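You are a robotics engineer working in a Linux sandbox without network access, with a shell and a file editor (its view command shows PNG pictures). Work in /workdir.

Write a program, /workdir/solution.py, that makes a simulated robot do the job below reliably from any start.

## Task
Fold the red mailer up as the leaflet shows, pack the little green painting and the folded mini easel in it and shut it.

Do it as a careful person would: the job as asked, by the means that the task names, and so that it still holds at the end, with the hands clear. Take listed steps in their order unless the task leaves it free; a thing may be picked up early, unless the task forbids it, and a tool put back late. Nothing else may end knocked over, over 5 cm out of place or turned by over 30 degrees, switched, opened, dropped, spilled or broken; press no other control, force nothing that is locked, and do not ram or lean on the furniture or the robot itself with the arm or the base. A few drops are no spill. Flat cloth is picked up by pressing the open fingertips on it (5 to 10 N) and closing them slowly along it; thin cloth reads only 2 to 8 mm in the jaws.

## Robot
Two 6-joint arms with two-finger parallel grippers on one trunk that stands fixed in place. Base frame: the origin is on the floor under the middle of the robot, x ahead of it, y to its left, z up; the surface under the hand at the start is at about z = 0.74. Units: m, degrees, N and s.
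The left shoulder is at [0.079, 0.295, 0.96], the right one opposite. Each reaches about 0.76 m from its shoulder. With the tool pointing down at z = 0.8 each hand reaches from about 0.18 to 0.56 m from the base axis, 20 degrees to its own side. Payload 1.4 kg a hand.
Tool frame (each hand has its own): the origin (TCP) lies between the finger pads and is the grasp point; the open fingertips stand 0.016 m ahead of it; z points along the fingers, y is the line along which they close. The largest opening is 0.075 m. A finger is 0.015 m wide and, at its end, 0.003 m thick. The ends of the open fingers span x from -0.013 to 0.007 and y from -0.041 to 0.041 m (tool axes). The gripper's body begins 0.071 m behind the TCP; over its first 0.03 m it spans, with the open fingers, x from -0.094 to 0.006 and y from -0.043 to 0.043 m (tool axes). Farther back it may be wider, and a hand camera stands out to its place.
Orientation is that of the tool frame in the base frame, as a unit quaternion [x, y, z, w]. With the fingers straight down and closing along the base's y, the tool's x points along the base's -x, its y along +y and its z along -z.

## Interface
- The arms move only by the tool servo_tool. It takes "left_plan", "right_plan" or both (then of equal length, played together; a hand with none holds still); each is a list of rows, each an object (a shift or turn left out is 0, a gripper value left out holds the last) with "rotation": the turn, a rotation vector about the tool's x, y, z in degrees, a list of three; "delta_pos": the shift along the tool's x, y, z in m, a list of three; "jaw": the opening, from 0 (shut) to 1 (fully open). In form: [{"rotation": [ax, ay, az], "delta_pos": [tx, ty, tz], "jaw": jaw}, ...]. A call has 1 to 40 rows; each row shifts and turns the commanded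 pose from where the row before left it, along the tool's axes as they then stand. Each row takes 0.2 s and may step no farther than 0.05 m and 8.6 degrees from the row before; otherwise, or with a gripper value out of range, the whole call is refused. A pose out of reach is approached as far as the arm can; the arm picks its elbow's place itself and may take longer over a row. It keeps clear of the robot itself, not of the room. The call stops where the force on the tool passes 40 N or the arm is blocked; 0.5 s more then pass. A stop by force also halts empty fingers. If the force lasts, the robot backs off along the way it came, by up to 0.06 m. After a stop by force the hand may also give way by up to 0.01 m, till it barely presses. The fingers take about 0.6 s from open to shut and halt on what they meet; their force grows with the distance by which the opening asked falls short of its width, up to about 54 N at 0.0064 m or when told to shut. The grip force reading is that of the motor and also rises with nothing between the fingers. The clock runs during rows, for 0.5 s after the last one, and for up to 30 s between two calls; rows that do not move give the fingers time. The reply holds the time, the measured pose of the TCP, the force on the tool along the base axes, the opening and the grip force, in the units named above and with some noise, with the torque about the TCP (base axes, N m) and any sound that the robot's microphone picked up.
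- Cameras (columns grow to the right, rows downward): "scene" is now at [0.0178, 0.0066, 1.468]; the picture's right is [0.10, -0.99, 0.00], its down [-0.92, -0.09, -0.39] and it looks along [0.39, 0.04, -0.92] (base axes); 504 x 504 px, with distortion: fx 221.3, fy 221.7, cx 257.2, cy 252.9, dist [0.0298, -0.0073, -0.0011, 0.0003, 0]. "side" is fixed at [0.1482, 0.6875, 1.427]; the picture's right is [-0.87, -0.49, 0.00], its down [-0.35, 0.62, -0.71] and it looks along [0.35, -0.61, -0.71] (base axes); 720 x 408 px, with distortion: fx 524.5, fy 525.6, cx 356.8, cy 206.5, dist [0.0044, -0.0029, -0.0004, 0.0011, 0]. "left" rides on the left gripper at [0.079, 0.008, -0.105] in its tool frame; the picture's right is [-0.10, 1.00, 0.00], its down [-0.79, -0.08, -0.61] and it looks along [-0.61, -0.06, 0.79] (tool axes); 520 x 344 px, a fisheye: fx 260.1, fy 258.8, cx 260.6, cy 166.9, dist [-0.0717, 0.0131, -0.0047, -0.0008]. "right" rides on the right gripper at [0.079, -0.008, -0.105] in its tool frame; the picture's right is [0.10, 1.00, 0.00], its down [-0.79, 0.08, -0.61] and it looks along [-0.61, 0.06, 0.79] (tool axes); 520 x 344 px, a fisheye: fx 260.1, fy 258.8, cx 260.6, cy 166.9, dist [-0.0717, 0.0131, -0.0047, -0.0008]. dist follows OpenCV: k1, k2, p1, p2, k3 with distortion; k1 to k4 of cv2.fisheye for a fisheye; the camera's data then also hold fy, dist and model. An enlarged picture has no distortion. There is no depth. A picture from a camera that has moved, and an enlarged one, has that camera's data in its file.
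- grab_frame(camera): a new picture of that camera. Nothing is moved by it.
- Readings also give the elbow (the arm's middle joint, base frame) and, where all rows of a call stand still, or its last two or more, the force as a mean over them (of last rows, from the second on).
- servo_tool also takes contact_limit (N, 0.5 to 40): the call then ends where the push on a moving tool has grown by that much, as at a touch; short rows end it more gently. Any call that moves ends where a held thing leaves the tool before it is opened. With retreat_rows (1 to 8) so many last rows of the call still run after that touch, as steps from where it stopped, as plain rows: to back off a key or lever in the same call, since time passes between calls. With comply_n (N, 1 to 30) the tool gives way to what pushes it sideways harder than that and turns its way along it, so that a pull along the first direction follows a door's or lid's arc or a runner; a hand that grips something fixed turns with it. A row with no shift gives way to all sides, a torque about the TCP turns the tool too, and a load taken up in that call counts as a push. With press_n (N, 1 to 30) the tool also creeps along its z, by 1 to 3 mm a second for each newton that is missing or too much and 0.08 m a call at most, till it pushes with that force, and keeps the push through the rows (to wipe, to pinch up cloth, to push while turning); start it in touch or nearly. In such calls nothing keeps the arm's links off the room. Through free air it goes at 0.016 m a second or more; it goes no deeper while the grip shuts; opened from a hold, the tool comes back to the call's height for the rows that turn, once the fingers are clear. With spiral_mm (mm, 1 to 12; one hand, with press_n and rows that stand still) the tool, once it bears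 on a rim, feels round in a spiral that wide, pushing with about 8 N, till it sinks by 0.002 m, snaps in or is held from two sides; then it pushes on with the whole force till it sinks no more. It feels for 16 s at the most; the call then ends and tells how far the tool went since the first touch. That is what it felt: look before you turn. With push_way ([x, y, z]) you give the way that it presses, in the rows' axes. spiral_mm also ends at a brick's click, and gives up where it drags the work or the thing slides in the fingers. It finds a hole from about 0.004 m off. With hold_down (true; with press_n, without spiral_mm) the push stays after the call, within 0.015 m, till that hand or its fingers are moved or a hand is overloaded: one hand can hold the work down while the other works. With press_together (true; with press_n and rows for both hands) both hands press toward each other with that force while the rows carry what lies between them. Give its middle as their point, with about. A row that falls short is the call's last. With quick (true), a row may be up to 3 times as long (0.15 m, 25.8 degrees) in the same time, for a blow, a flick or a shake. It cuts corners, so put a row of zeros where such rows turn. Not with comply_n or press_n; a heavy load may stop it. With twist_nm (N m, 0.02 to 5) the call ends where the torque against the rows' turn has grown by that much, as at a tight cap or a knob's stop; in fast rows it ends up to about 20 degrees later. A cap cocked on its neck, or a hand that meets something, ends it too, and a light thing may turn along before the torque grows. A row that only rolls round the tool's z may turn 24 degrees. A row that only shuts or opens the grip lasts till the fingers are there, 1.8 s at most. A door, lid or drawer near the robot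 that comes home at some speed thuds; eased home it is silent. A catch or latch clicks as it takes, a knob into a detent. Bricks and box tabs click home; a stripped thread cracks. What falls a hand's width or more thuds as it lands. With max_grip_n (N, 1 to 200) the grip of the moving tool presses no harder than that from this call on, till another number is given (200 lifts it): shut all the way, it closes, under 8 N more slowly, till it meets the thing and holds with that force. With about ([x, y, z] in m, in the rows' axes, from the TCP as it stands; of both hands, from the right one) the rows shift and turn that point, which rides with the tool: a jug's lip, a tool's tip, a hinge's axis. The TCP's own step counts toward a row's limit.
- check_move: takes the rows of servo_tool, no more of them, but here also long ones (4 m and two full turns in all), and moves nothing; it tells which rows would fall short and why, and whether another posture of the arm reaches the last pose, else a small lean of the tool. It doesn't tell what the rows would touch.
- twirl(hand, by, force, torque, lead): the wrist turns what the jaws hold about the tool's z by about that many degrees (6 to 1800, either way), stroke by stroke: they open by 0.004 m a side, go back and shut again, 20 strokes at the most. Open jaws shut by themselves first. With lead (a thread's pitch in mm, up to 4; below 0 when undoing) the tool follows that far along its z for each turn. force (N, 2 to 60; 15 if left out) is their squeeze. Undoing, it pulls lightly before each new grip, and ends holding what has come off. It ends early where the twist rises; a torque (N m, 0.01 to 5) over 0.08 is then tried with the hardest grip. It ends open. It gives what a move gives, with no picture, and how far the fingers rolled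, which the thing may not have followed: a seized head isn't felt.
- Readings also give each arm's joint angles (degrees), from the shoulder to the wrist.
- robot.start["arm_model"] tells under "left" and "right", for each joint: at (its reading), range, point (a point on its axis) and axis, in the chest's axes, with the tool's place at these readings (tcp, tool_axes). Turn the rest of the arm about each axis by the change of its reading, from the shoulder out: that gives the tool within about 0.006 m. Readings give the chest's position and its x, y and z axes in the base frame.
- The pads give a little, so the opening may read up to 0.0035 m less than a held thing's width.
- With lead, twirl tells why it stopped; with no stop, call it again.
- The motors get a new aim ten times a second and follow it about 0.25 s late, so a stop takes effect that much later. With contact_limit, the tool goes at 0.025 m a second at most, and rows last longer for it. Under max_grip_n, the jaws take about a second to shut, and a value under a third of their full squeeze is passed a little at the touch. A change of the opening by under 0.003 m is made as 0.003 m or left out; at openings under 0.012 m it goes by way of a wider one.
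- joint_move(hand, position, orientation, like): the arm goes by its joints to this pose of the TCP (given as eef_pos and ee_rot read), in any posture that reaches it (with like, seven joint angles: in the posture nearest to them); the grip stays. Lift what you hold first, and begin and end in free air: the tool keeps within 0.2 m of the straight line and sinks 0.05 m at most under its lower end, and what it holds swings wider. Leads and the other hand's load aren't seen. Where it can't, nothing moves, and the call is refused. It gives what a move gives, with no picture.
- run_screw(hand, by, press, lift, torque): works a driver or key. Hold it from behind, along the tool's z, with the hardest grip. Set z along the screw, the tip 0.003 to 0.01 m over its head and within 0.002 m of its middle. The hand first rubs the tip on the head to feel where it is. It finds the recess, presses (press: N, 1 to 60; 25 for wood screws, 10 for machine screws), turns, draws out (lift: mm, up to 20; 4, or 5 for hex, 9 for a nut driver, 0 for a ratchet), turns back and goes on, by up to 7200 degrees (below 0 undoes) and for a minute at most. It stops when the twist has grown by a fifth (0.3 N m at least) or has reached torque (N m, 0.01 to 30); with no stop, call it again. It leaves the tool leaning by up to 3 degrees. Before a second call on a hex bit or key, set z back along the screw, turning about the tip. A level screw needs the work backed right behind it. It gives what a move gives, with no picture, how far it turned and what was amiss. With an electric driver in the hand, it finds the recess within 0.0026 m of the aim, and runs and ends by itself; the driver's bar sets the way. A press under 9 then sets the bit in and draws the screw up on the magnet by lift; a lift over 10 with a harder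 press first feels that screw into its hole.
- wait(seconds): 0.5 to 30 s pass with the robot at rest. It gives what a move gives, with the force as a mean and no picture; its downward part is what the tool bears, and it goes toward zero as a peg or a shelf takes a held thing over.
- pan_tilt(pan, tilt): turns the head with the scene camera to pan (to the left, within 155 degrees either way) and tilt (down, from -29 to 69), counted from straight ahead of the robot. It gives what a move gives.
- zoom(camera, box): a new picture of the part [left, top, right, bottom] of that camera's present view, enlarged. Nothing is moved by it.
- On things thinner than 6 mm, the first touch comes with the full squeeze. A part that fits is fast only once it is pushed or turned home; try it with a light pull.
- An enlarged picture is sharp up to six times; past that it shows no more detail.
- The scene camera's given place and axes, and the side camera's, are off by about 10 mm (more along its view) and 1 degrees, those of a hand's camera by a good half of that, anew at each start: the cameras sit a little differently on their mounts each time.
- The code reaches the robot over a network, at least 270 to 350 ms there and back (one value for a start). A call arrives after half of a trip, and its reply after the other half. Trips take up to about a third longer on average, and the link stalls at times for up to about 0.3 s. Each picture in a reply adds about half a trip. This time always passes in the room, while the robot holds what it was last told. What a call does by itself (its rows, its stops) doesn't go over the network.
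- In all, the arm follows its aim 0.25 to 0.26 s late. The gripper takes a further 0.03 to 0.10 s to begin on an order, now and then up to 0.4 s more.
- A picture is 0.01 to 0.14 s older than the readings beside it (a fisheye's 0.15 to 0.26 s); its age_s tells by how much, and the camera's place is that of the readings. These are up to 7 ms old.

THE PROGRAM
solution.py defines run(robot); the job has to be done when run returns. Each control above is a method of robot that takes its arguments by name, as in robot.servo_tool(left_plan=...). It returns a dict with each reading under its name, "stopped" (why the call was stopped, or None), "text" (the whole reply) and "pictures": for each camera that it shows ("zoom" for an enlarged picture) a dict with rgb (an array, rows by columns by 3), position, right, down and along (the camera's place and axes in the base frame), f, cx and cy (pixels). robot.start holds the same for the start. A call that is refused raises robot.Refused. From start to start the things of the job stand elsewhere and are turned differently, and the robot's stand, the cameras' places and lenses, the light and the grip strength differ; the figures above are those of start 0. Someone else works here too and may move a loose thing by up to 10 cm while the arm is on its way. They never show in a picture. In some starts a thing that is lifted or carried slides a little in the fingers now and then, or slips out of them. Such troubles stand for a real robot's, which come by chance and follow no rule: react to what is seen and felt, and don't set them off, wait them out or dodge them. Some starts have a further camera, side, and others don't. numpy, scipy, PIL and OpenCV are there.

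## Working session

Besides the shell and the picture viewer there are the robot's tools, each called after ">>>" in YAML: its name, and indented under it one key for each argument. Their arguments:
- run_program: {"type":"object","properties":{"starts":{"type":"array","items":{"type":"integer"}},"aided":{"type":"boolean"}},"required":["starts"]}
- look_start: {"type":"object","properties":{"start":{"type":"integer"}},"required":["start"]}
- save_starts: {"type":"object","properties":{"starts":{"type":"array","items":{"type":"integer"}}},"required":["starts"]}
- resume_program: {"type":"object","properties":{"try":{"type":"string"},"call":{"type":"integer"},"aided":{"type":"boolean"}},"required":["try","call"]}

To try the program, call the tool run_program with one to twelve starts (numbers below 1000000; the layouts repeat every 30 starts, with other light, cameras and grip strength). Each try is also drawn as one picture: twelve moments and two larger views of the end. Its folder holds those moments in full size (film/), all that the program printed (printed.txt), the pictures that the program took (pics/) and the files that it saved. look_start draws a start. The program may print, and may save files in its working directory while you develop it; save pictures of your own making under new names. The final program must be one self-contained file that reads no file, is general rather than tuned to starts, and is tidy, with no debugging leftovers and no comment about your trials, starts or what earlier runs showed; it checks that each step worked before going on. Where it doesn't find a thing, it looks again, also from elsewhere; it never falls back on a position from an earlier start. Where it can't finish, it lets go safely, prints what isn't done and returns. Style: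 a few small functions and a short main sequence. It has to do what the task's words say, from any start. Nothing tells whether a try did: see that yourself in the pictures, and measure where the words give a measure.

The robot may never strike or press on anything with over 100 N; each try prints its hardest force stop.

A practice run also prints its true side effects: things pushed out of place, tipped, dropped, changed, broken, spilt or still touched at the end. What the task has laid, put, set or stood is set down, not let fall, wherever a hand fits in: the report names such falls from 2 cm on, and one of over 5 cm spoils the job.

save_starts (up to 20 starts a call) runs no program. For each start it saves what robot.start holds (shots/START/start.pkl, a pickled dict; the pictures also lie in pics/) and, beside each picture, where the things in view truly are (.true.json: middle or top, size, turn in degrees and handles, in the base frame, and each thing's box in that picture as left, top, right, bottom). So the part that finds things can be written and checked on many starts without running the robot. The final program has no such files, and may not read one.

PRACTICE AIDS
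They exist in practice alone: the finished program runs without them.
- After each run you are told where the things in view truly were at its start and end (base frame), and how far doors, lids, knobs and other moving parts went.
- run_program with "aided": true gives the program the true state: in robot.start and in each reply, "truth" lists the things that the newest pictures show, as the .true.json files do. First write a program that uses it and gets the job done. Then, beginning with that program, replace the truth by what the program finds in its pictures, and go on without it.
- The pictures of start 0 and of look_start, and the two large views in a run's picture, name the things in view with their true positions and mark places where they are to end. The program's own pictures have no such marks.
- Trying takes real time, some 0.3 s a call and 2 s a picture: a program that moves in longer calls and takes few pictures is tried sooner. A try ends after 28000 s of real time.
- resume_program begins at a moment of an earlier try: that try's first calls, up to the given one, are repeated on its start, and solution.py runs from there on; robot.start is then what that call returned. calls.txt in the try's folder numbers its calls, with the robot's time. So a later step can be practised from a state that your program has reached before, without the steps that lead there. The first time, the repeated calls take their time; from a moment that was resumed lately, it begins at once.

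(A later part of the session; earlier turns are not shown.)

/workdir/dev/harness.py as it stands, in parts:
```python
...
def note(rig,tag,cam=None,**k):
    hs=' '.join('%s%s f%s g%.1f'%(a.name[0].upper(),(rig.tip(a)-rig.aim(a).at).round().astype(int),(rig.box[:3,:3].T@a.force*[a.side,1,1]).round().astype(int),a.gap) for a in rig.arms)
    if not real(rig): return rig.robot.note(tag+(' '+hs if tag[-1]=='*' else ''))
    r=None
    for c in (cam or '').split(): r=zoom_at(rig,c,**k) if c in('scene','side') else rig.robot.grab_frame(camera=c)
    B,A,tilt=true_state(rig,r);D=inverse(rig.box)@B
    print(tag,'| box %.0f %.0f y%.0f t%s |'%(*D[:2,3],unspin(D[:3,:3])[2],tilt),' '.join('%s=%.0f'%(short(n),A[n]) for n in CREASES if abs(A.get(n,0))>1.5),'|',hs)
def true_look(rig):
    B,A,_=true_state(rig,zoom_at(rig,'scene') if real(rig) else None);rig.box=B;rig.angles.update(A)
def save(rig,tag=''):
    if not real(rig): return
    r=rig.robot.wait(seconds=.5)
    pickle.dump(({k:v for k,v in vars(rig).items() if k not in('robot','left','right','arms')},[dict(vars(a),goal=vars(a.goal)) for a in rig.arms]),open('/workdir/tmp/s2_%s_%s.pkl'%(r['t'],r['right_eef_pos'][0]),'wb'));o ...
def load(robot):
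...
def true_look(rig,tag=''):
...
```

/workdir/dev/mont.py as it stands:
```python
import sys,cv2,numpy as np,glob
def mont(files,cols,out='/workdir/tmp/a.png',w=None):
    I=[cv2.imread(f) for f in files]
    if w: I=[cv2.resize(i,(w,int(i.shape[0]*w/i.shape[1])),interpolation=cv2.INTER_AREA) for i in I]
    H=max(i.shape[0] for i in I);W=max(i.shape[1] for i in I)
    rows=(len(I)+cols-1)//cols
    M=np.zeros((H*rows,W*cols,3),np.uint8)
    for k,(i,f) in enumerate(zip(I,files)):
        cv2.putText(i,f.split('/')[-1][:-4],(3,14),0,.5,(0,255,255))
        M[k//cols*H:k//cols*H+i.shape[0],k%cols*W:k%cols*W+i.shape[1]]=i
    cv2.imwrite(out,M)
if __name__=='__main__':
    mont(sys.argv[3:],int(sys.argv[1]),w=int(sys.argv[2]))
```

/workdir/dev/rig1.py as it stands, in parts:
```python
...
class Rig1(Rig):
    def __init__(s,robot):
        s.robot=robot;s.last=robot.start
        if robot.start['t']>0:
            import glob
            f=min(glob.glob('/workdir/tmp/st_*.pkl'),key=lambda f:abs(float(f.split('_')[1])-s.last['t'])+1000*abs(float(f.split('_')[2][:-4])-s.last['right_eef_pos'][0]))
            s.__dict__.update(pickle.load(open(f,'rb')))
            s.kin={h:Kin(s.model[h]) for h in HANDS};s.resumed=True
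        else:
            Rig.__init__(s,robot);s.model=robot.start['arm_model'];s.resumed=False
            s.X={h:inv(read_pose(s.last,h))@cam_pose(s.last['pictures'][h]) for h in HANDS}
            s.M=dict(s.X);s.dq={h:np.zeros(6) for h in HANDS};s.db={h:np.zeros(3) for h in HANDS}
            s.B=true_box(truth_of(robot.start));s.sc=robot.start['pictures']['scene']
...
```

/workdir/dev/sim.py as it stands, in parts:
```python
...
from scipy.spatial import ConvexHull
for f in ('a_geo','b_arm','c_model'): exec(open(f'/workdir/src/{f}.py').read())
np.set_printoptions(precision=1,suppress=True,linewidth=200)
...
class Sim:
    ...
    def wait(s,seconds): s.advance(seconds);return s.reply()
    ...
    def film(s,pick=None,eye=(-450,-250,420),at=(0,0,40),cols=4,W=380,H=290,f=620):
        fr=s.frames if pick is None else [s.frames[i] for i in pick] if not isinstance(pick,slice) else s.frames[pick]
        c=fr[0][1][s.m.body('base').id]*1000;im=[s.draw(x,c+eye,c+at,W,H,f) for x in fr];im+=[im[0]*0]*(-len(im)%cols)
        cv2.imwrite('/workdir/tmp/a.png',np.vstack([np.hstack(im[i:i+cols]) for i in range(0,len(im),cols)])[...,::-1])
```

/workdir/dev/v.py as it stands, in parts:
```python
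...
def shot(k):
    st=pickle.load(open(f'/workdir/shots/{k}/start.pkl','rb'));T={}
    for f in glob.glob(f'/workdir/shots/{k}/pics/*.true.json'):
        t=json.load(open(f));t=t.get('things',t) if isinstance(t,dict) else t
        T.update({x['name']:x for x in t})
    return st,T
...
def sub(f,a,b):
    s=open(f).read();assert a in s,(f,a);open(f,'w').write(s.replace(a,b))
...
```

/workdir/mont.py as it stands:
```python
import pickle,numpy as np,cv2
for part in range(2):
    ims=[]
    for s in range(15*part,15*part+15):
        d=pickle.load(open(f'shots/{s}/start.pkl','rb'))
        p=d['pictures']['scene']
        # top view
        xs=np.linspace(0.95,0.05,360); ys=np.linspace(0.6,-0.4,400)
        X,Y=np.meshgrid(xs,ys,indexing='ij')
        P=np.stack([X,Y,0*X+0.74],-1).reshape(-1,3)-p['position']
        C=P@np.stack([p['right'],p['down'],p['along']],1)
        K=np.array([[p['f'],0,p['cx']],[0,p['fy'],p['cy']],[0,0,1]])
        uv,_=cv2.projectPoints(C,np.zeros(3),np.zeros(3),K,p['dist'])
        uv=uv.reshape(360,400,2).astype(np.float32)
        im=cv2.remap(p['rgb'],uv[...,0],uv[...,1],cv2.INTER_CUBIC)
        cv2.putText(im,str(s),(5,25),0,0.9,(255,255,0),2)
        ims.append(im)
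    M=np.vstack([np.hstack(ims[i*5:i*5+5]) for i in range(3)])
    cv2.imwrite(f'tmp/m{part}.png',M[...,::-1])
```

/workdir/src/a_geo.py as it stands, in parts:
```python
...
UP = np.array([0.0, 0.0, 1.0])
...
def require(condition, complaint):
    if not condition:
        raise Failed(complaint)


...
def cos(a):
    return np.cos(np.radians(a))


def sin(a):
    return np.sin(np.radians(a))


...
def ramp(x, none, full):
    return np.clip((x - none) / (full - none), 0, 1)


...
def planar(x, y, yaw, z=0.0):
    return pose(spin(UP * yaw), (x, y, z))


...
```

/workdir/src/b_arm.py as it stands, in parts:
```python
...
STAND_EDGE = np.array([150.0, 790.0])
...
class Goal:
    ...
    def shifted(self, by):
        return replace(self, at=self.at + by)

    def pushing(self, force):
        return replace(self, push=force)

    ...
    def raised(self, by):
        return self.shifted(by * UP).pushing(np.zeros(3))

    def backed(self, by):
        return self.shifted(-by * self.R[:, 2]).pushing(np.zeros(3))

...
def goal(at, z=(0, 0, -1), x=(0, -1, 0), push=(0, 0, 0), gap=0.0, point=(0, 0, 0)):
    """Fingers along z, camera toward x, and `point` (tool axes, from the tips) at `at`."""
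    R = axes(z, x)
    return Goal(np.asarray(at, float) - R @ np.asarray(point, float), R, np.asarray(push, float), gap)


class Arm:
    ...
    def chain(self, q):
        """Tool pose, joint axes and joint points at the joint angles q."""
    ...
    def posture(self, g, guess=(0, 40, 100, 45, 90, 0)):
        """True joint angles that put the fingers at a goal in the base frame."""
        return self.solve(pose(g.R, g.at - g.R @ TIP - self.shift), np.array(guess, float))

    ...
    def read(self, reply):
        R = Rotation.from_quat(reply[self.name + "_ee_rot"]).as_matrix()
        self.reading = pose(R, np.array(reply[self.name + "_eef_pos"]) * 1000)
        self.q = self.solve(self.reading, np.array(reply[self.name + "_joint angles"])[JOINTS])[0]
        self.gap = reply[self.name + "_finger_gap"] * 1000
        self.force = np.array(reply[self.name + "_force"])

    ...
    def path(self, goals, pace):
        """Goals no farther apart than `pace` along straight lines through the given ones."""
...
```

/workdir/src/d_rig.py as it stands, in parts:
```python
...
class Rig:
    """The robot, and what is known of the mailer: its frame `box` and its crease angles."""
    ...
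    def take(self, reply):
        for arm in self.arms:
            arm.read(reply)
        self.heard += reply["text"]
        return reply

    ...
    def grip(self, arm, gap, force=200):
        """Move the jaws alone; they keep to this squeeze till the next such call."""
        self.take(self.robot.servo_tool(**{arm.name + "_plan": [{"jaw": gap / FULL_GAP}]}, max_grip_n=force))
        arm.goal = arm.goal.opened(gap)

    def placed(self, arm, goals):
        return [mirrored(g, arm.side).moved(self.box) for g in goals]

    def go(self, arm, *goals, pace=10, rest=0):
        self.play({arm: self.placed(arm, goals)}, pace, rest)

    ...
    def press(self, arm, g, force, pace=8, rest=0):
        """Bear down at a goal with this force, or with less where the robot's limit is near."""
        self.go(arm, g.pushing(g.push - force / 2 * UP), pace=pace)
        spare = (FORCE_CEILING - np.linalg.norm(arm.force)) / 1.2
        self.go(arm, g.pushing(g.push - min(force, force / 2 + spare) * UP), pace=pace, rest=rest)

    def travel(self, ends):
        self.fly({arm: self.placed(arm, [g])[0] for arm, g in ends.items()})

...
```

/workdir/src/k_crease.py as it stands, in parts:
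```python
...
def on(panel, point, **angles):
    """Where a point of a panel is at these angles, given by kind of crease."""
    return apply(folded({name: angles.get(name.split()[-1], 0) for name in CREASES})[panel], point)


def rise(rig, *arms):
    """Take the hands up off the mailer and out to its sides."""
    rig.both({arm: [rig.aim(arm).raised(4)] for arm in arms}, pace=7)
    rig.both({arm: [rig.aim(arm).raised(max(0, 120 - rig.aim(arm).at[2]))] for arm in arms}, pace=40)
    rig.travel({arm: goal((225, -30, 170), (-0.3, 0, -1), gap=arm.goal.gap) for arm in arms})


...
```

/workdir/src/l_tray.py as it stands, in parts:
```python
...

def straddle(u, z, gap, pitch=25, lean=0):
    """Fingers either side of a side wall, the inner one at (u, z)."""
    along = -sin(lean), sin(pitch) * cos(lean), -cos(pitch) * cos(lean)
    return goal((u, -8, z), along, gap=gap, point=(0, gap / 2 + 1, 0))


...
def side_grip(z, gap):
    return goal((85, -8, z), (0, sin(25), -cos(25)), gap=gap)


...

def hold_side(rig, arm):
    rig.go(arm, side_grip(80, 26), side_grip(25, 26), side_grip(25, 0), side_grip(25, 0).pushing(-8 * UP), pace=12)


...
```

View /workdir/start0/pics/000_side.png

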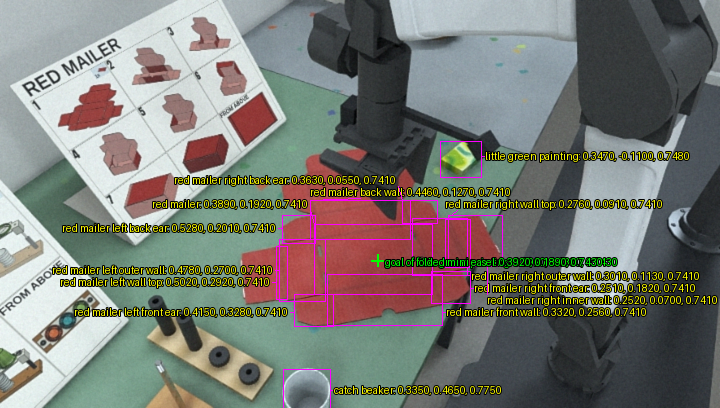

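```bash
cd /workdir; for k in 5 4 17; do echo == $k; cat runs/070_start$k/printed.txt | cut -c1-220; done
```

```text
== 5
table 316.0 704.0 [-0.2 -5.3]
gap 51.7 10.5 gap 33.0 2.4 180.0 708.0
l8:218 l8:138 r8:54 l8:27 crease_ear | box 3 4 y0 t0 | rfe=90 | g 0.0 0.0 f 16 31
crease_ear | box -3 2 y-0 t0 | lfe=91 | g 0.0 0.0 f 31 12
crease_ear | box 3 5 y-0 t0 | rbe=91 | g 0.0 0.0 f 16 25
crease_ear | box -1 2 y-0 t0 | lbe=91 | g 0.0 0.0 f 25 17
curl_side | box 0 0 y-0 t0 | li=10 | g 0.0 0.0 f 28 12
crease_wall | box 1 -3 y-2 t0 |  | g 0.0 0.0 f 11 28
crease_wall | box 1 3 y1 t0 | rfe=75 | g 0.0 0.0 f 8 28
curl_side | box 1 -0 y-0 t0 | ri=11 | g 0.0 0.0 f 11 27
pinch_front | box 1 -0 y-0 t0 | front=88 back=34 | g 2.6 0.0 f 34 29
rise | box 0 0 y-0 t0 |  | g 2.6 0.0 f 13 3
hold_ears | box 0 0 y-0 t0 | lbe=81 back=92 lid=-3 | g 2.6 61.5 f 12 21
let_go_front | box 0 0 y-0 t0 |  | g 12.6 61.5 f 2 22
raise_side | box 0 0 y-0 t0 | ri=30 rt=20 ro=66 rfe=86 | g 50.3 61.5 f 4 20
roll_side | box -1 0 y-0 t0 | ro=90 ri=113 rfe=90 rt=67 | g 8.3 61.4 f 2 20
seat_side | box 0 0 y1 t0 | rt=41 ri=59 lfe=75 rfe=86 ro=82 rw=-3 | g 4.4 61.5 f 26 20
   >> stopped in row 7 (right hand): the force on the tool passed its limit at 47 N (the readings are from after the stop); the commanded pose is now the measured one
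FAILED hold_side stopped in row 7 (right hand): the force on the tool passed its limit at 47 N (the readings are from after the stop); the commanded pose is now the measured one
== 4
table 272.0 648.0 [-9.3  5.8]
gap 51.5 5.1 gap 47.4 3.7 272.0 804.0
l8:202 r8:116 r8:59 l8:24 crease_ear | box 3 3 y0 t0 | rfe=91 | g 0.0 0.0 f 16 31
crease_ear | box -5 4 y0 t0 | lfe=91 | g 0.0 0.0 f 31 15
crease_ear | box 3 4 y0 t0 | rbe=91 | g 0.0 0.0 f 14 28
crease_ear | box -2 4 y0 t0 | lbe=91 | g 0.0 0.0 f 24 16
curl_side | box 0 0 y0 t0 | li=10 | g 0.0 0.0 f 29 11
crease_wall | box 2 -4 y-2 t0 |  | g 0.0 0.0 f 12 27
   >> stopped in row 9 (left hand): the force on the tool passed its limit at 40 N (the readings are from after the stop); the commanded pose is now the measured onet: 550.5
crease_wall | box 1 4 y2 t0 | rfe=72 | g 0.0 0.0 f 9 28
curl_side | box 0 0 y0 t0 | ri=10 rt=3 | g 0.0 0.0 f 10 28
pinch_front | box 1 -0 y0 t0 | front=88 lbe=88 back=34 | g 2.7 0.0 f 34 27
rise | box 0 0 y0 t0 |  | g 2.7 0.0 f 13 3
hold_ears | box 0 0 y0 t0 | lbe=84 back=92 lid=-3 | g 2.7 62.2 f 13 16
let_go_front | box -1 0 y0 t0 |  | g 12.6 62.4 f 2 19
raise_side | box -0 -1 y-1 t0 | ri=26 lfe=76 rt=19 rfe=76 ro=68 | g 49.8 62.6 f 4 18
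   >> stopped in row 12 (right hand): the force on the tool passed its limit at 50 N (the readings are from after the stop); the commanded pose is now the measured one
FAILED roll_side stopped in row 12 (right hand): the force on the tool passed its limit at 50 N (the readings are from after the stop); the commanded pose is now the measured one
== 17
table 216.0 688.0 [-13.    1.1]
gap 51.5 24.1    >> stopped in row 5 (right hand): the held thing left the tool; the commanded pose is now the measured onet: 113.5
FAILED the painting is not in the hand
gap 52.1 3.9 gap 0.0 5.9 FAILED the easel is not in the hand
gap 0.0 5.5 FAILED the easel is not in the hand
216.0 688.0
r8:209 r8:143 l8:100 r8:71 crease_ear | box 2 2 y-0 t0 | rfe=91 | g 0.0 0.0 f 34 32
crease_ear | box -5 4 y0 t0 | lfe=91 | g 0.0 0.0 f 32 15
crease_ear | box 2 3 y0 t0 |  | g 0.0 0.0 f 17 27
crease_ear | box -3 3 y0 t0 |  | g 0.0 0.0 f 28 18
curl_side | box 0 0 y0 t0 | li=10 | g 0.0 0.0 f 26 12
crease_wall | box 1 -2 y-1 t0 | rbe=91 | g 0.0 0.0 f 12 26
crease_wall | box 1 3 y2 t0 |  | g 0.0 0.0 f 9 27
curl_side | box 0 0 y0 t0 | ri=12 | g 0.0 0.0 f 12 28
pinch_front | box 0 0 y0 t0 | front=88 lbe=91 back=34 | g 2.6 0.0 f 32 27
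rise | box -0 1 y0 t0 |  | g 2.6 0.0 f 14 2
hold_ears | box 0 -1 y0 t0 | back=92 lid=-4 | g 2.6 62.4 f 15 17
let_go_front | box 0 0 y0 t0 |  | g 11.9 62.4 f 2 19
raise_side | box 0 0 y0 t0 | ri=24 rt=12 ro=75 | g 49.8 62.4 f 5 19
roll_side | box 0 0 y0 t0 | ro=90 ri=129 rt=41 lfe=86 | g 17.5 62.0 f 2 20
seat_side | box 0 0 y0 t0 | ri=65 rt=34 lfe=76 rfe=87 ro=57 | g 4.3 62.0 f 27 20
   >> stopped in row 7 (right hand): the force on the tool passed its limit at 51 N (the readings are from after the stop); the commanded pose is now the measured one
FAILED hold_side stopped in row 7 (right hand): the force on the tool passed its limit at 51 N (the readings are from after the stop); the commanded pose is now the measured one
```

```bash
cd /workdir; ls runs/070_start5 runs/070_start5/pics | head -120 | tr '\n' ' '; python3 dev/mont.py 4 400 $(ls runs/070_start5/pics/*.png | tail -12)
```

```text
runs/070_start5: calls.txt film film.png look_01.pkl look_02.pkl look_03.pkl look_04.pkl look_05.pkl look_06.pkl look_07.pkl look_08.pkl look_09.pkl look_10.pkl look_11.pkl look_12.pkl look_13.pkl look_14.pkl look_15.pkl pics printed.txt saved.txt solution.py  runs/070_start5/pics: 000_left.json 000_left.png 000_right.json 000_right.png 000_scene.json 000_scene.png 000_side.json 000_side.png 006_scene.json 006_scene.png 007_zoom.json 007_zoom.png 010_right.json 010_right.png 013_right.json 013_right.png 015_right.json 015_right.png 018_right.json 018_right.png 021_right.json 021_right.png 023_right.json 023_right.png 026_right.json 026_right.png 028_right.json 028_right.png 033_left.json 033_left.png 035_left.json 035_left.png 038_left.json 038_left.png 041_left.json 041_left.png 043_left.json 043_left.png 046_left.json 046_left.png 048_left.json 048_left.png 051_left.json 051_left.png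 056_zoom.json 056_zoom.png 059_zoom.json 059_zoom.png 062_right.json 062_right.png 073_zoom.json 073_zoom.png 076_right.json 076_right.png 089_zoom.json 089_zoom.png 090_zoom.json 090_zoom.png 097_zoom.json 097_zoom.png 105_zoom.json 105_zoom.png 112_zoom.json 112_zoom.png 119_zoom.json 119_zoom.png 123_right.json 123_right.png 126_right.json 126_right.png 128_right.json 128_right.png 130_right.json 130_right.png 133_right.json 133_right.png 135_right.json 135_right.png 137_right.json 137_right.png 139_right.json 139_right.png 143_left.json 143_left.png 145_left.json 145_left.png 148_left.json 148_left.png 150_left.json 150_left.png 152_left.json 152_left.png 154_left.json 154_left.png 157_left.json 
```

View /workdir/tmp/a.png

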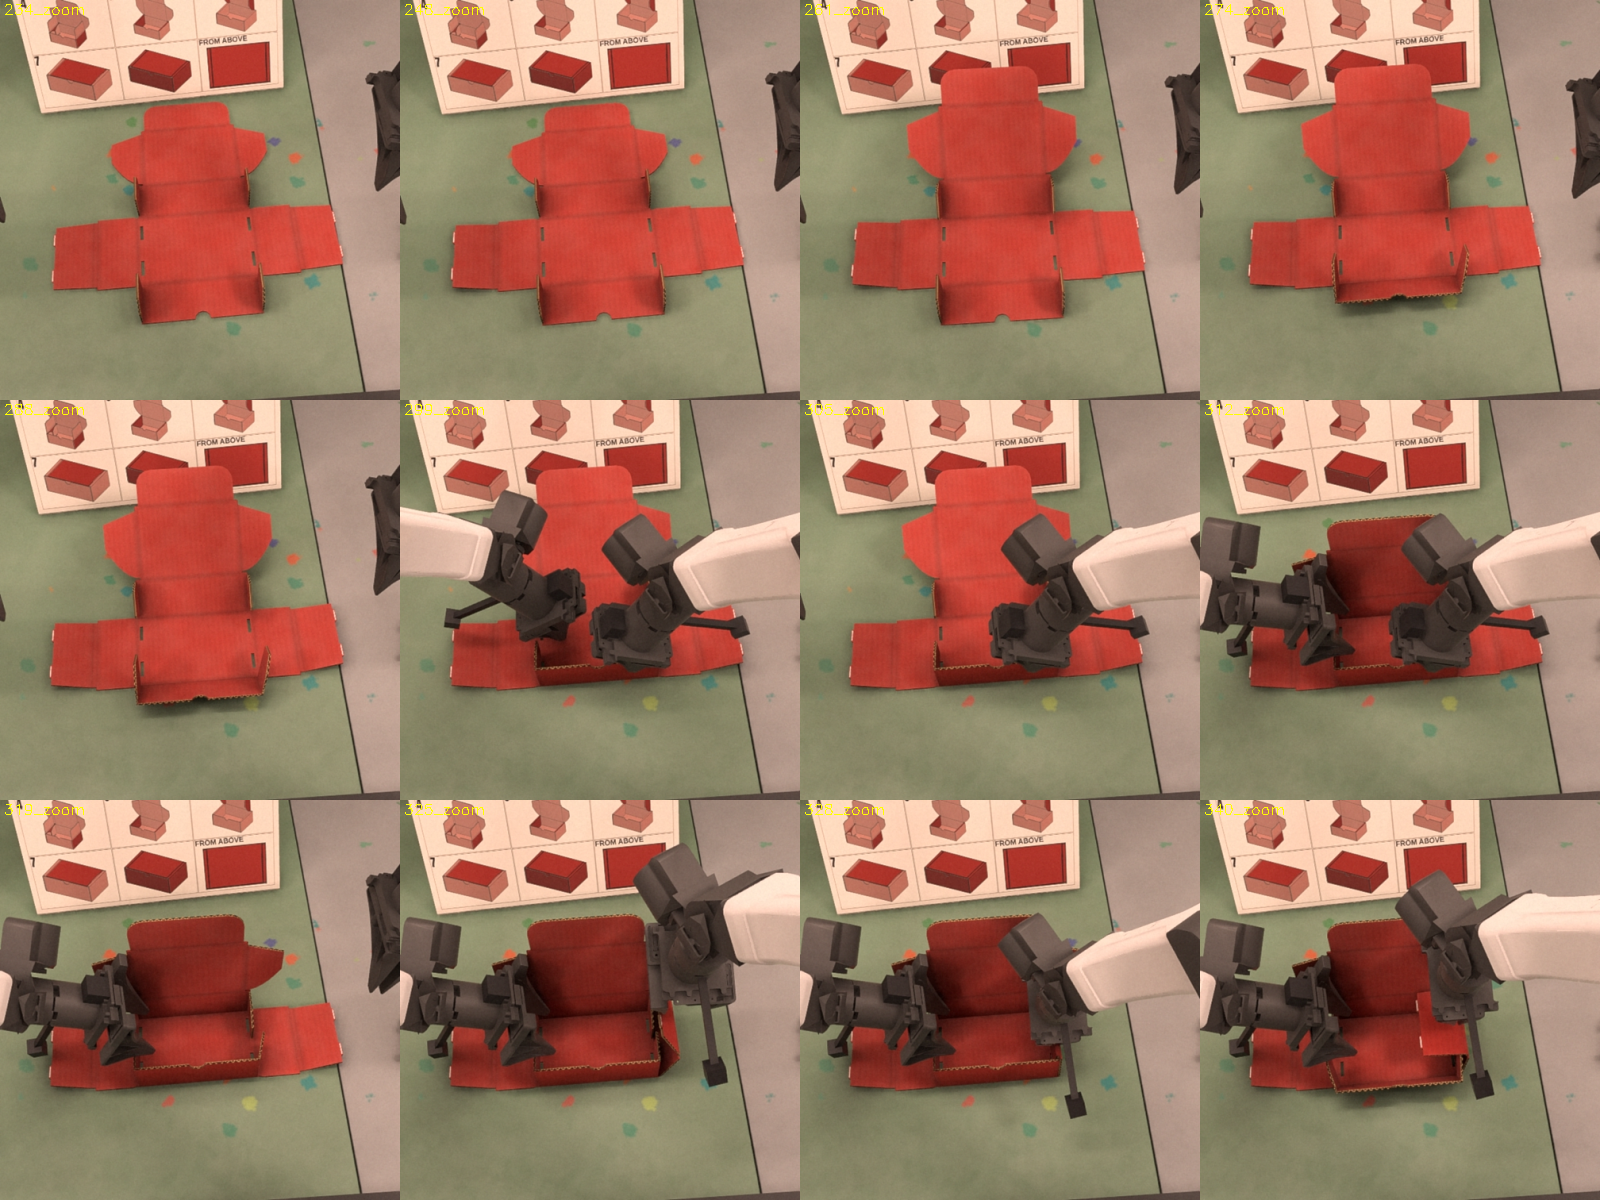

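```bash
cd /workdir; cat > tmp/sw.py <<'E'
exec(open('dev/v.py').read())
class R0: start=shot(14)[0]
rig=Rig(R0)
def margin(arm,g):
    q,ok=arm.posture(g)
    if not ok: return -99
    cl=np.linalg.norm(((arm.chain(q)[0]@arm.mount)[[0,2],3]-STAND_EDGE).clip(0))
    return min(np.abs(q-arm.limits).min()-5,q[2]-42,cl-70)
for X in (380,405,435):
  rig.box=planar(X,10,-91,740)
  for arm in rig.arms:
    for end in (-1,1):
      for cam in (-1,1):
        out=[]
        for ang in (0,45,85):
            at=on('right back ear',(105,80,1.4),back=ang,ear=90)*[1,end,1]
            ok=[p for p in range(-70,80,5) if margin(arm,rig.placed(arm,[goal(at,(0,sin(p),-cos(p)),(0,cam*cos(p),cam*sin(p)))])[0])>0]
            out.append((min(ok),max(ok)) if ok else None)
        print(X,arm.name,'end',end,'cam',cam,out)
E
python3 tmp/sw.py; cat runs/070_start1/printed.txt | cut -c1-200 | tail -8;  cat runs/070_start10/printed.txt | cut -c1-200 | tail -10
```

```text
380 right end -1 cam -1 [(-35, 15), (-30, 25), (-30, 30)]
380 right end -1 cam 1 [None, None, None]
380 right end 1 cam -1 [(-5, 75), (-10, 75), (-15, 75)]
380 right end 1 cam 1 [None, None, None]
380 left end -1 cam -1 [(-35, 15), (-30, 25), (-30, 30)]
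380 left end -1 cam 1 [None, None, None]
380 left end 1 cam -1 [(-5, 75), (-10, 75), (-15, 70)]
380 left end 1 cam 1 [None, None, None]
405 right end -1 cam -1 [(-30, 20), (-25, 30), (-25, 75)]
405 right end -1 cam 1 [None, None, None]
405 right end 1 cam -1 [(5, 75), (0, 75), (-5, 75)]
405 right end 1 cam 1 [None, None, None]
405 left end -1 cam -1 [(-30, 25), (-25, 35), (-25, 70)]
405 left end -1 cam 1 [None, None, None]
405 left end 1 cam -1 [(0, 75), (-5, 75), (-10, 75)]
405 left end 1 cam 1 [None, None, None]
435 right end -1 cam -1 [(-25, 35), (-20, 75), (-20, 75)]
435 right end -1 cam 1 [None, None, None]
435 right end 1 cam -1 [(10, 75), (5, 75), (0, 75)]
435 right end 1 cam 1 [None, None, None]
435 left end -1 cam -1 [(-25, 40), (-20, 70), (-20, 70)]
435 left end -1 cam 1 [None, None, None]
435 left end 1 cam -1 [(10, 75), (5, 75), (0, 75)]
435 left end 1 cam 1 [None, None, None]
crease_ear | box -3 4 y-0 t0 |  | g 0.0 0.0 f 30 16
curl_side | box 0 0 y-0 t0 | li=12 | g 0.0 0.0 f 28 10
crease_wall | box 1 -2 y-2 t0 | rbe=91 | g 0.0 0.0 f 12 29
   >> stopped in row 8 (left hand): the force on the tool passed its limit at 40 N (the readings are from after the stop); the commanded pose is now the measured onet: 563.2
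crease_wall | box 2 4 y2 t0 |  | g 0.0 0.0 f 8 29
curl_side | box 0 1 y-0 t0 | ri=10 | g 0.0 0.0 f 11 29
   >> stopped in row 4 (right hand): the force on the tool passed its limit at 44 N (the readings are from after the stop); the commanded pose is now the measured one
FAILED pinch_front stopped in row 4 (right hand): the force on the tool passed its limit at 44 N (the readings are from after the stop); the commanded pose is now the measured one
l8:45 l8:14 crease_ear | box 3 6 y-0 t0 | rbe=91 | g 0.0 0.0 f 16 27
crease_ear | box -2 4 y-0 t0 | lbe=91 | g 0.0 0.0 f 29 19
curl_side | box -1 -0 y-0 t0 | li=10 | g 0.0 0.0 f 27 12
crease_wall | box 1 -2 y-1 t0 |  | g 0.0 0.0 f 12 28
crease_wall | box 1 3 y1 t0 | rfe=74 | g 0.0 0.0 f 7 28
curl_side | box 1 0 y-0 t0 | ri=11 | g 0.0 0.0 f 10 29
   >> stopped in row 3 (right hand): the held thing left the tool; the commanded pose is now the measured one
   >> stopped in row 13 (right hand): the held thing left the tool; the commanded pose is now the measured onet: 604.8
   >> stopped in row 3 (right hand): the held thing left the tool; the commanded pose is now the measured one
FAILED pinch_front stopped in row 3 (right hand): the held thing left the tool; the commanded pose is now the measured one
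```

```bash
cd /workdir; cp -r src tmp/src_070; python3 - <<'E'
exec(open('dev/v.py').read())
sub('dev/sim.py',"for f in ('a_geo','b_arm','c_model'): exec(open(f'/workdir/src/{f}.py').read())","import glob\nfor f in sorted(glob.glob('/workdir/src/*.py'))+['/workdir/dev/harness.py']: exec(compile(open(f).read(),f,'exec'))")
s=open('src/l_tray.py').read()
a=s.index('def straddle');b=s.index('def hold_side')
s=s[:a]+'''def side_grip(z, gap, v=-8, pitch=25):
    return goal((85, v, z), (0, sin(pitch), -cos(pitch)), gap=gap)


def pinch_ears(rig, arm):
    """Grip both ears of this side where they meet, which keeps the front and back walls up."""
    g = side_grip(11, 44, 8, 34)
    rig.travel({arm: g.backed(70).shifted(4 * U)})
    rig.go(arm, g.shifted(4 * U), pace=12)
    rig.go(arm, g.opened(0), rest=3)
    rig.go(arm, g.opened(0).pushing(-12 * UP))
    require(1 < arm.gap < 5, "the ears are not between the fingers")


def straddle(u, z, gap, pitch=25, lean=0):
    """Fingers either side of a side wall, the inner one at (u, z)."""
    along = -sin(lean), sin(pitch) * cos(lean), -cos(pitch) * cos(lean)
    return goal((u, -8, z), along, gap=gap, point=(0, gap / 2 + 1, 0))


def raise_side(rig, arm):
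    """Get a finger under a side wall's curled end and swing the whole side upright."""
    def at(angle):
        opened, r = ramp(angle, 40, 90), np.interp(angle, (55, 90), (108, 82))
        return straddle(91.2 + r * cos(angle), r * sin(angle), 60 * opened, 25 * opened, np.interp(angle, (55, 90), (35, 15)))

    under = [straddle(u, z, 0, 0, 35) for u, z in ((222, 3), (207, 3), (200, 14))]
    rig.go(arm, under[0].raised(90), under[0].raised(20), pace=40)
    rig.go(arm, *under, pace=6)
    rig.go(arm, *map(at, range(20, 91, 10)))


def rolling(angle):
    """One finger on the inner wall, `angle` past upright, and the other outside the outer wall.

    The first slides away from the creases all the while, so that both of them bend."""
    r, late = np.interp(angle, (0, 90, 150), (15, 35, 51)), ramp(angle, 95, 135)
    u, z = 88.2 - 6.8 * ramp(angle, 0, 90) - r * sin(angle) + 2 * cos(angle), 67 - 6.6 * ramp(angle, 0, 120) + r * cos(angle)
    g = straddle(u, z + 2 * sin(angle), 60 + late * (30 - u), 25, 15 * (1 - late))
    return g.pushing(-3 * (1 - late) * (U * cos(angle) + UP * sin(angle)))


def roll_side(rig, arm):
    """Roll the inner wall over the ears, and pinch it to the outer wall."""
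    rig.go(arm, *map(rolling, range(15, 151, 15)), straddle(64, 10, 26), straddle(74, 13, 16), straddle(84, 16, 0), rest=4)


def seat_side(rig, arm):
    """Draw the pinched side wall down and press on its top, so that its tabs click into their slots."""
    rig.go(arm, side_grip(16, 0).pushing(-15 * UP))
    rig.grip(arm, 0, 7)
    rig.go(arm, side_grip(8, 0).pushing(-14 * UP), pace=3)
    rig.go(arm, side_grip(9, 0))
    rig.grip(arm, 24)
    rig.go(arm, side_grip(75, 24), side_grip(75, 4), pace=15, rest=1)
    rig.go(arm, side_grip(65, 4), pace=6)
    rig.press(arm, side_grip(64, 4), 25, pace=6, rest=2)
    rig.go(arm, side_grip(65, 4), side_grip(80, 4), pace=15)


'''+s[b:]
open('src/l_tray.py','w').write(s)
E
cat > dev/t1.py <<'E'
import sys;sys.path.insert(0,'/workdir/dev')
exec(open('/workdir/dev/sim.py').read())
def mk(box=(400,10,-91),angles={},**k):
    s=Sim(box,angles,**k);rig=Rig(s);s.wait(.5);true_look(rig);rig.take(s.wait(.1));return s,rig,rig.left,rig.right
EARS={f'{a} {b} ear':92 for a in('left','right') for b in('front','back')}
E
cat > tmp/t2.py <<'E'
exec(open('dev/t1.py').read())
s,rig,L,R=mk(angles={**EARS,'front':44,'back':38,'left inner':11,'right inner':11},items=False)
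rise(rig,L,R)
for f,*a in [(hold_down,L,45,15),(pinch_front,R),(rise,L),(hold_ears,L),(let_go_front,R),(pinch_ears,R),(rise,L),(raise_side,L)]:
    f(rig,*a);s.note(f.__name__);true_look(rig)
for a in range(15,151,15): rig.go(L,rolling(a));s.note(str(a),a%30==0)
rig.go(L,straddle(64, 10, 26), straddle(74, 13, 16), straddle(84, 16, 0), rest=4);s.note('pinch')
s.film(slice(-8,None))
E
time python3 tmp/t2.py | cut -c1-330
```

```text
hold_down: box 400 10 -0 y-91 t0 front=44 back=36 rfe=92 rbe=92 ri=11 lfe=92 lbe=92 li=11 :: L.a0|base=25 L.b0|base=25
pinch_front: box 401 10 -0 y-91 t0 front=89 back=36 rfe=92 rbe=92 ri=11 lfe=92 lbe=92 li=11 :: L.a0|base=27 L.b0|base=27 R.a0|front=64 R.b0|front=64
rise: box 400 11 -0 y-90 t0 front=89 back=36 rfe=92 rbe=92 ri=11 lfe=92 lbe=92 li=11 :: L.a0|base=15 L.b0|base=15 R.a0|front=82 R.a1|front=14 R.b0|front=73 R.b1|front=19
hold_ears: box 400 11 -0 y-90 t0 front=89 back=92 rfe=92 rbe=92 ri=11 lfe=92 lbe=92 li=11 :: L.a0|left_back_ear=27 L.a3|lid=1 R.a0|front=52 R.a1|front=24 R.b0|front=54 R.b1|front=26
let_go_front: box 401 11 -0 y-90 t0 front=88 back=92 rfe=92 rbe=92 ri=11 lfe=91 lbe=90 li=11 :: L.a0|left_back_ear=27 L.a3|lid=2 L.b0|left_front_ear=10 R.a0|front=33 R.a1|front=24 R.b0|front=38 R.b1|front=21
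pinch_ears: box 400 10 -0 y-90 t0 front=88 back=91 rfe=90 rbe=90 ri=11 lfe=91 lbe=89 li=11 :: L.a0|left_back_ear=27 L.a3|lid=2 L.b0|left_front_ear=8 R.a0|right_back_ear=33 R.a0|right_front_ear=19 R.a1|right_front_ear=19 R.a2|right_front_ear=13 R.b0|right_back_ear=30 R.b0|right_front_ear=13 R.b1|right_front_ear=21 R.b2|right_fron
rise: box 400 10 -0 y-90 t0 front=88 back=91 rfe=90 rbe=90 ri=11 lfe=92 lbe=92 li=11 :: L.a0|left_back_ear=26 L.b0|left_front_ear=1 R.a0|right_back_ear=25 R.a0|right_front_ear=18 R.a1|right_front_ear=16 R.a2|right_front_ear=7 R.b0|right_back_ear=24 R.b0|right_front_ear=9 R.b1|right_front_ear=18 R.b2|right_front_ear=17
raise_side: box 401 10 -0 y-90 t0 front=88 back=91 rfe=90 rbe=90 ri=11 lfe=92 lbe=92 lo=85 lt=4 li=16 :: L.b0|left_inner=6 R.a0|right_back_ear=37 R.a0|right_front_ear=18 R.a1|right_front_ear=17 R.a2|right_front_ear=7 R.b0|right_back_ear=36 R.b0|right_front_ear=9 R.b1|right_front_ear=19 R.b2|right_front_ear=18
15: box 401 10 -0 y-90 t0 front=88 back=91 rfe=90 rbe=90 ri=11 lfe=92 lbe=92 lo=91 lt=4 li=15 :: L.b0|left_inner=5 R.a0|right_back_ear=16 R.a0|right_front_ear=17 R.a1|right_front_ear=17 R.a2|right_front_ear=6 R.b0|right_back_ear=14 R.b0|right_front_ear=7 R.b1|right_front_ear=19 R.b2|right_front_ear=18
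30: box 401 10 -0 y-90 t0 front=88 back=91 rfe=90 rbe=90 ri=11 lfe=92 lbe=92 lo=91 lt=9 li=22 :: L.b0|left_inner=4 R.a0|right_back_ear=24 R.a0|right_front_ear=17 R.a1|right_front_ear=18 R.a2|right_front_ear=5 R.b0|right_back_ear=23 R.b0|right_front_ear=7 R.b1|right_front_ear=19 R.b2|right_front_ear=18
45: box 400 10 -0 y-90 t0 front=88 back=91 rfe=90 rbe=90 ri=11 lfe=92 lbe=92 lo=91 lt=22 li=25 :: L.b0|left_inner=6 R.a0|right_back_ear=39 R.a0|right_front_ear=19 R.a1|right_front_ear=15 R.a2|right_front_ear=10 R.b0|right_back_ear=38 R.b0|right_front_ear=12 R.b1|right_front_ear=19 R.b2|right_front_ear=18
60: box 400 10 -0 y-90 t0 front=88 back=91 rfe=90 rbe=90 ri=11 lfe=92 lbe=93 lo=91 lt=41 li=24 :: L.b0|left_inner=6 R.a0|right_back_ear=17 R.a0|right_front_ear=20 R.a1|right_front_ear=16 R.a2|right_front_ear=3 R.b0|right_back_ear=17 R.b0|right_front_ear=6 R.b1|right_front_ear=19 R.b2|right_front_ear=20
75: box 400 10 -0 y-90 t0 front=88 back=91 rfe=90 rbe=90 ri=11 lfe=92 lbe=93 lo=91 lt=55 li=26 :: L.b0|left_inner=6 R.a0|right_back_ear=17 R.a0|right_front_ear=19 R.a1|right_front_ear=17 R.a2|right_front_ear=6 R.b0|right_back_ear=16 R.b0|right_front_ear=7 R.b1|right_front_ear=19 R.b2|right_front_ear=19
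90: box 400 10 -0 y-90 t0 front=88 back=91 rfe=90 rbe=90 ri=11 lfe=92 lbe=93 lo=91 lt=70 li=26 :: L.b0|left_inner=4 R.a0|right_back_ear=21 R.a0|right_front_ear=18 R.a1|right_front_ear=18 R.a2|right_front_ear=6 R.b0|right_back_ear=20 R.b0|right_front_ear=7 R.b1|right_front_ear=20 R.b2|right_front_ear=20
105: box 400 10 -0 y-90 t0 front=88 back=91 rfe=90 rbe=90 ri=11 lfe=92 lbe=92 lo=91 lt=82 li=27 :: L.b0|left_inner=4 R.a0|right_back_ear=26 R.a0|right_front_ear=17 R.a1|right_front_ear=18 R.a2|right_front_ear=6 R.b0|right_back_ear=26 R.b0|right_front_ear=7 R.b1|right_front_ear=19 R.b2|right_front_ear=18
120: box 401 10 -0 y-90 t0 front=88 back=91 rfe=90 rbe=90 ri=11 lfe=92 lbe=92 lo=90 lt=94 li=27 :: L.b0|left_inner=3 R.a0|right_back_ear=39 R.a0|right_front_ear=18 R.a1|right_front_ear=16 R.a2|right_front_ear=4 R.b0|right_back_ear=38 R.b0|right_front_ear=7 R.b1|right_front_ear=18 R.b2|right_front_ear=17
135: box 401 10 -0 y-90 t0 front=88 back=91 rfe=90 rbe=90 ri=11 lfe=92 lbe=93 lo=89 lt=99 li=35 :: L.a0|left_outer=7 L.b0|left_inner=4 R.a0|right_back_ear=37 R.a0|right_front_ear=19 R.a1|right_front_ear=16 R.a2|right_front_ear=7 R.b0|right_back_ear=36 R.b0|right_front_ear=11 R.b1|right_front_ear=19 R.b2|right_front_ear=18
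150: box 401 10 -0 y-90 t0 front=88 back=91 rfe=90 rbe=90 ri=11 lfe=92 lbe=92 lo=90 lt=100 li=48 :: L.a0|left_outer=6 L.a1|left_outer=7 L.b0|left_inner=4 R.a0|right_back_ear=24 R.a0|right_front_ear=18 R.a1|right_front_ear=16 R.a2|right_front_ear=6 R.b0|right_back_ear=23 R.b0|right_front_ear=9 R.b1|right_front_ear=18 R.b2|right_f
   >> click
pinch: box 400 13 1 y-90 t1 front=88 back=91 rfe=90 rbe=90 ri=11 lfe=89 lbe=90 lo=90 lt=100 li=80 :: L.a0|left_outer=23 L.a1|left_outer=29 L.a2|left_outer=33 L.b0|left_inner=23 L.b1|left_inner=27 L.b2|left_inner=28 R.a0|right_back_ear=37 R.a0|right_front_ear=19 R.a1|right_front_ear=17 R.a2|right_front_ear=28 R.b0|right_back_ear=
real	0m7.517s
user	0m7.655s
sys	0m0.051s
```

View /workdir/tmp/a.png

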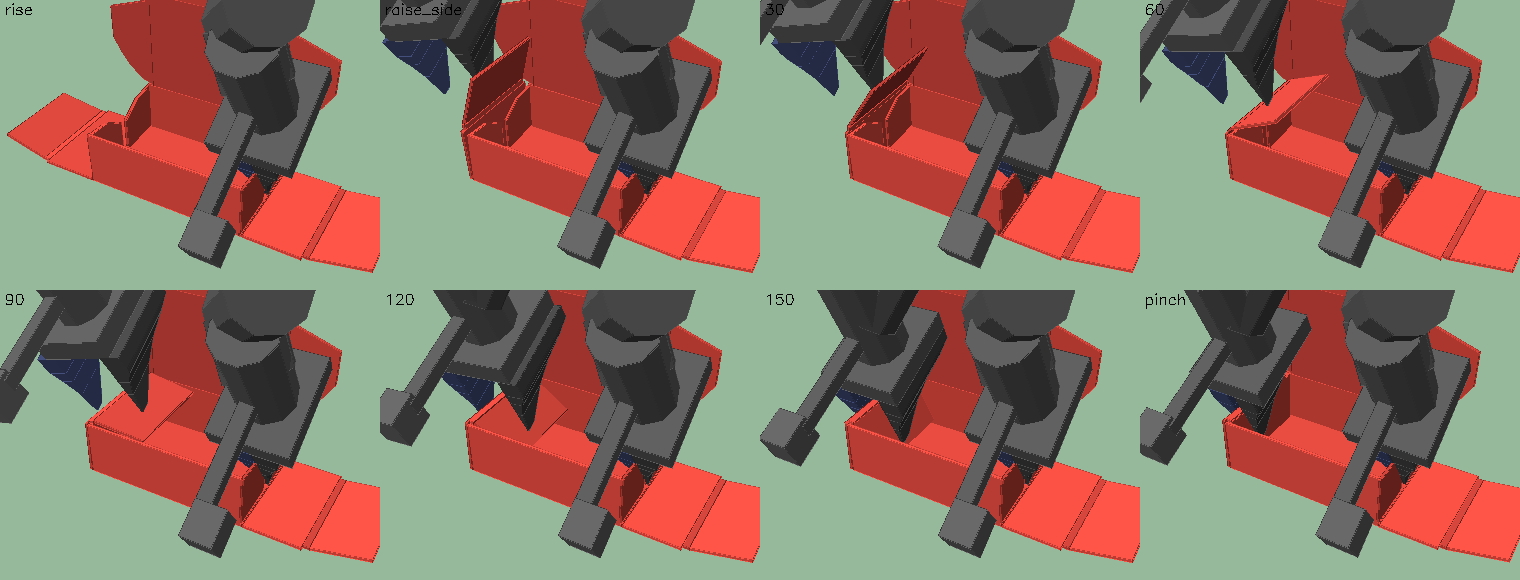

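```bash
cd /workdir; cat > dev/e12.py <<'E'
def run(robot):
    rig=load(robot);L,R=rig.left,rig.right
    try:
        for f,*a in [(pinch_ears,R),(rise,L),(raise_side,L)]:
            f(rig,*a);note(rig,f.__name__,'scene');save(rig,f.__name__)
        for a in range(30,151,30): rig.go(L,rolling(a-15),rolling(a));note(rig,str(a),'scene')
        rig.go(L,straddle(64, 10, 26), straddle(74, 13, 16), straddle(84, 16, 0), rest=4);note(rig,'pinch','scene');save(rig,'roll')
        for f,*a in [(seat_side,L),(hold_side,L),(let_go_side,R),(raise_side,R),(roll_side,R),(seat_side,R),(rise,R),(let_go_side,L)]:
            f(rig,*a);note(rig,f.__name__,'scene');save(rig,f.__name__)
    except Failed as e: print('FAILED',e)
E
./mk2 dev/e12.py
```

```text
(no output)
```

>>> resume_program:
  try: "070_start5"
  call: 275
  aided: true

```text
start 5: the program ran to its end; ended at 735 s after 58 calls; force stops 1, the hardest at 42 N; side effects: mailer left front ear is still touched; mailer right inner is still touched; picture: runs/071_start5/film.png
truly, at the start (base frame, m): red mailer middle [0.384, 0.215, 0.741], turned -75.0 degrees; little green painting middle [0.294, -0.011, 0.748], turned -44.0 degrees; red mailer inside top [0.388, 0.216, 0.743], turned -75.0 degrees; folded mini easel middle [0.467, -0.094, 0.749], turned -11.0 degrees; red mailer front wall middle [0.302, 0.192, 0.741], turned to 0.0 degrees (shut 90.0, open 0.0); red mailer left front ear middle [0.274, 0.299, 0.741], turned to -0.0 degrees (shut 90.0, open 0.0); red mailer left outer wall middle [0.353, 0.329, 0.741], turned to -0.0 degrees (shut 90.0, open 0.0); red mailer right front ear middle [0.332, 0.087, 0.741], turned to -0.0 degrees (shut 90.0, open 0.0); red mailer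 left wall top middle [0.344, 0.361, 0.741], turned to 0.0 degrees (shut 90.0, open 0.0); red mailer back wall middle [0.468, 0.238, 0.741], turned to -0.0 degrees (shut 90.0, open 0.0); red mailer right outer wall middle [0.416, 0.101, 0.741], turned to -0.0 degrees (shut 90.0, open 0.0); red mailer left back ear middle [0.437, 0.344, 0.741], turned to 0.0 degrees (shut 90.0, open 0.0); red mailer left inner wall middle [0.336, 0.392, 0.741], turned to 0.0 degrees (shut 90.0, open 0.0); red mailer right wall top middle [0.424, 0.07, 0.741], turned to 0.0 degrees (shut 90.0, open 0.0); red mailer right back ear middle [0.495, 0.132, 0.741], turned to 0.0 degrees (shut 90.0, open 0.0); poured clock face middle [0.565, -0.585, 0.788], turned -90.0 degrees
truly, at the end (base frame, m): red mailer middle [0.432, 0.025, 0.741], turned -81.0 degrees; little green painting middle [0.41, -0.409, 0.748], turned -108.0 degrees; red mailer inside top [0.436, 0.026, 0.743], turned -81.0 degrees; folded mini easel middle [0.402, -0.32, 0.749], turned -94.0 degrees; red mailer left front ear middle [0.388, 0.1, 0.77], turned to 99.2 degrees (shut 90.0, open 0.0); red mailer right wall top middle [0.445, -0.058, 0.803], turned to 34.7 degrees (shut 90.0, open 0.0); red mailer right inner wall middle [0.441, -0.029, 0.814], turned to 37.0 degrees (shut 90.0, open 0.0); red mailer left outer wall middle [0.414, 0.142, 0.742], turned to 0.6 degrees (shut 90.0, open 0.0); red mailer right outer wall middle [0.446, -0.061, 0.771], turned to 91.3 degrees (shut 90.0, open 0.0); red mailer right front ear middle [0.409, -0.052, 0.77], turned to 119.1 degrees (shut 90.0, open 0.0); red mailer left back ear middle [0.476, 0.126, 0.778], turned to 71.4 degrees (shut 90.0, open 0.0); red mailer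 left wall top middle [0.409, 0.174, 0.742], turned to 3.9 degrees (shut 90.0, open 0.0); red mailer front wall middle [0.376, 0.017, 0.771], turned to 89.3 degrees (shut 90.0, open 0.0); red mailer right back ear middle [0.502, -0.045, 0.779], turned to 101.8 degrees (shut 90.0, open 0.0); red mailer left inner wall middle [0.405, 0.206, 0.75], turned to 9.6 degrees (shut 90.0, open 0.0); red mailer back wall middle [0.508, 0.037, 0.763], turned to 46.7 degrees (shut 90.0, open 0.0)
truly, parts that move: red mailer front wall turns from 90 (shut) to 0 (open) degrees: 0 at the start, 0 to 89.3 on the way, 89.3 at the end; red mailer left front ear turns from 90 (shut) to 0 (open) degrees: -0 at the start, -0 to 172 on the way, 99.2 at the end; red mailer left outer wall turns from 90 (shut) to 0 (open) degrees: -0 at the start, -0.1 to 0.6 on the way, 0.6 at the end; red mailer right front ear turns from 90 (shut) to 0 (open) degrees: -0 at the start, -0 to 172 on the way, 119.1 at the end; red mailer left wall top turns from 90 (shut) to 0 (open) degrees: 0 at the start, -0.1 to 16.3 on the way, 3.9 at the end; red mailer back wall turns from 90 (shut) to 0 (open) degrees: -0 at the start, -0 to 92.1 on the way, 46.7 at the end; red mailer right outer wall turns from 90 (shut) to 0 (open) degrees: -0 at the start, -0.1 to 91.4 on the way, 91.3 at the end; red mailer left back ear turns from 90 (shut) to 0 (open) degrees: 0 at the start, -0.1 to 172 on the way, 71.4 at the end
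pinch_ears | box -5 3 y1 t0 | front=89 back=92 rfe=90 rbe=90 rt=2 ri=11 lfe=91 lbe=82 lw=-2 lt=2 | R[-1 -1 -1] f[ 0  0 15] g2.0 L[ 3 -3 -8] f[ 0  1 18] g61.4
rise | box -5 3 y1 t0 | front=89 back=92 rfe=90 rbe=90 rt=2 ri=11 lfe=87 lbe=73 | R[ 0  0 -1] f[ 0 -2 12] g2.0 L[-2  0  0] f[-1 -3 -1] g61.5
raise_side | box -5 4 y1 t0 | back=92 rfe=90 rbe=90 rt=2 ri=11 lfe=87 lbe=73 lt=4 li=10 | R[ 0  0 -1] f[ 1 -1 12] g2.0 L[-1 -5 -1] f[-1  3 -2] g59.5
30 | box -5 4 y1 t0 | front=89 back=92 rfe=90 rbe=90 rt=2 ri=11 lfe=87 lbe=73 lt=4 | R[ 0  0 -1] f[ 0 -1 13] g2.0 L[-5 -1  1] f[ 1 -2  0] g59.5
60 | box -5 4 y1 t0 | front=89 back=92 rfe=90 rbe=90 rt=2 ri=11 lfe=87 lbe=73 lt=4 | R[ 0  0 -1] f[ 0 -1 12] g2.0 L[-1 -2 -1] f[ 2 -3  1] g59.5
90 | box -5 4 y1 t0 | front=89 back=92 rfe=90 rbe=90 rt=2 ri=11 lfe=87 lbe=73 lt=4 | R[ 0  0 -1] f[ 0 -1 11] g2.0 L[ 3 -4 -3] f[ 1 -1  1] g59.5
120 | box -5 4 y1 t0 | front=89 back=92 rfe=90 rbe=90 rt=2 ri=11 lfe=87 lbe=73 lt=4 | R[ 0  0 -1] f[-1 -1 12] g2.0 L[ 2 -1 -2] f[ 1 -1  1] g51.2
150 | box -5 4 y1 t0 | front=89 back=92 rfe=90 rbe=90 rt=2 ri=11 lfe=91 lbe=73 lt=4 | R[ 0  0 -1] f[-1 -1 13] g2.0 L[ 0 -3  0] f[-1  0  2] g35.5
pinch | box -5 4 y1 t1 | front=89 back=92 rfe=90 rbe=90 rt=2 ri=11 lfe=90 lbe=73 lt=4 li=10 | R[ 0  0 -1] f[ 0 -1 12] g2.0 L[-1 -2 -3] f[-5  2 -1] g2.0
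seat_side | box -5 4 y1 t0 | front=89 back=92 rfe=90 rbe=90 rt=2 ri=11 lfe=87 lbe=71 | R[ 0  0 -1] f[ 1 -1 12] g2.0 L[-2  1  0] f[ 0  0 -1] g4.1
hold_side | box -6 4 y1 t0 | front=89 back=92 rfe=90 rbe=90 rt=2 ri=11 lfe=90 lbe=71 lt=4 li=10 | R[ 0  0 -1] f[-1 -1 10] g2.0 L[ 0 -2 -3] f[ 0 -1 11] g2.0
let_go_side | box -5 2 y0 t0 | front=89 back=46 rfe=90 rbe=90 ri=11 lfe=90 lbe=71 lt=4 li=10 | R[1 3 1] f[ 1 -3  0] g20.1 L[ 0 -2 -3] f[ 0 -1 12] g2.0
raise_side | box -5 2 y0 t0 | front=89 back=46 rfe=90 rbe=90 ro=83 rt=6 ri=15 lfe=90 lbe=71 lt=4 li=10 | R[ 2 -4 -2] f[0 2 2] g59.7 L[ 0 -2 -3] f[ 0  0 10] g2.0
   >> stopped in row 14 (right hand): the force on the tool passed its limit at 42 N (the readings are from after the stop); the commanded pose is now the measured one
FAILED stopped in row 14 (right hand): the force on the tool passed its limit at 42 N (the readings are from after the stop); the commanded pose is now the measured one
```

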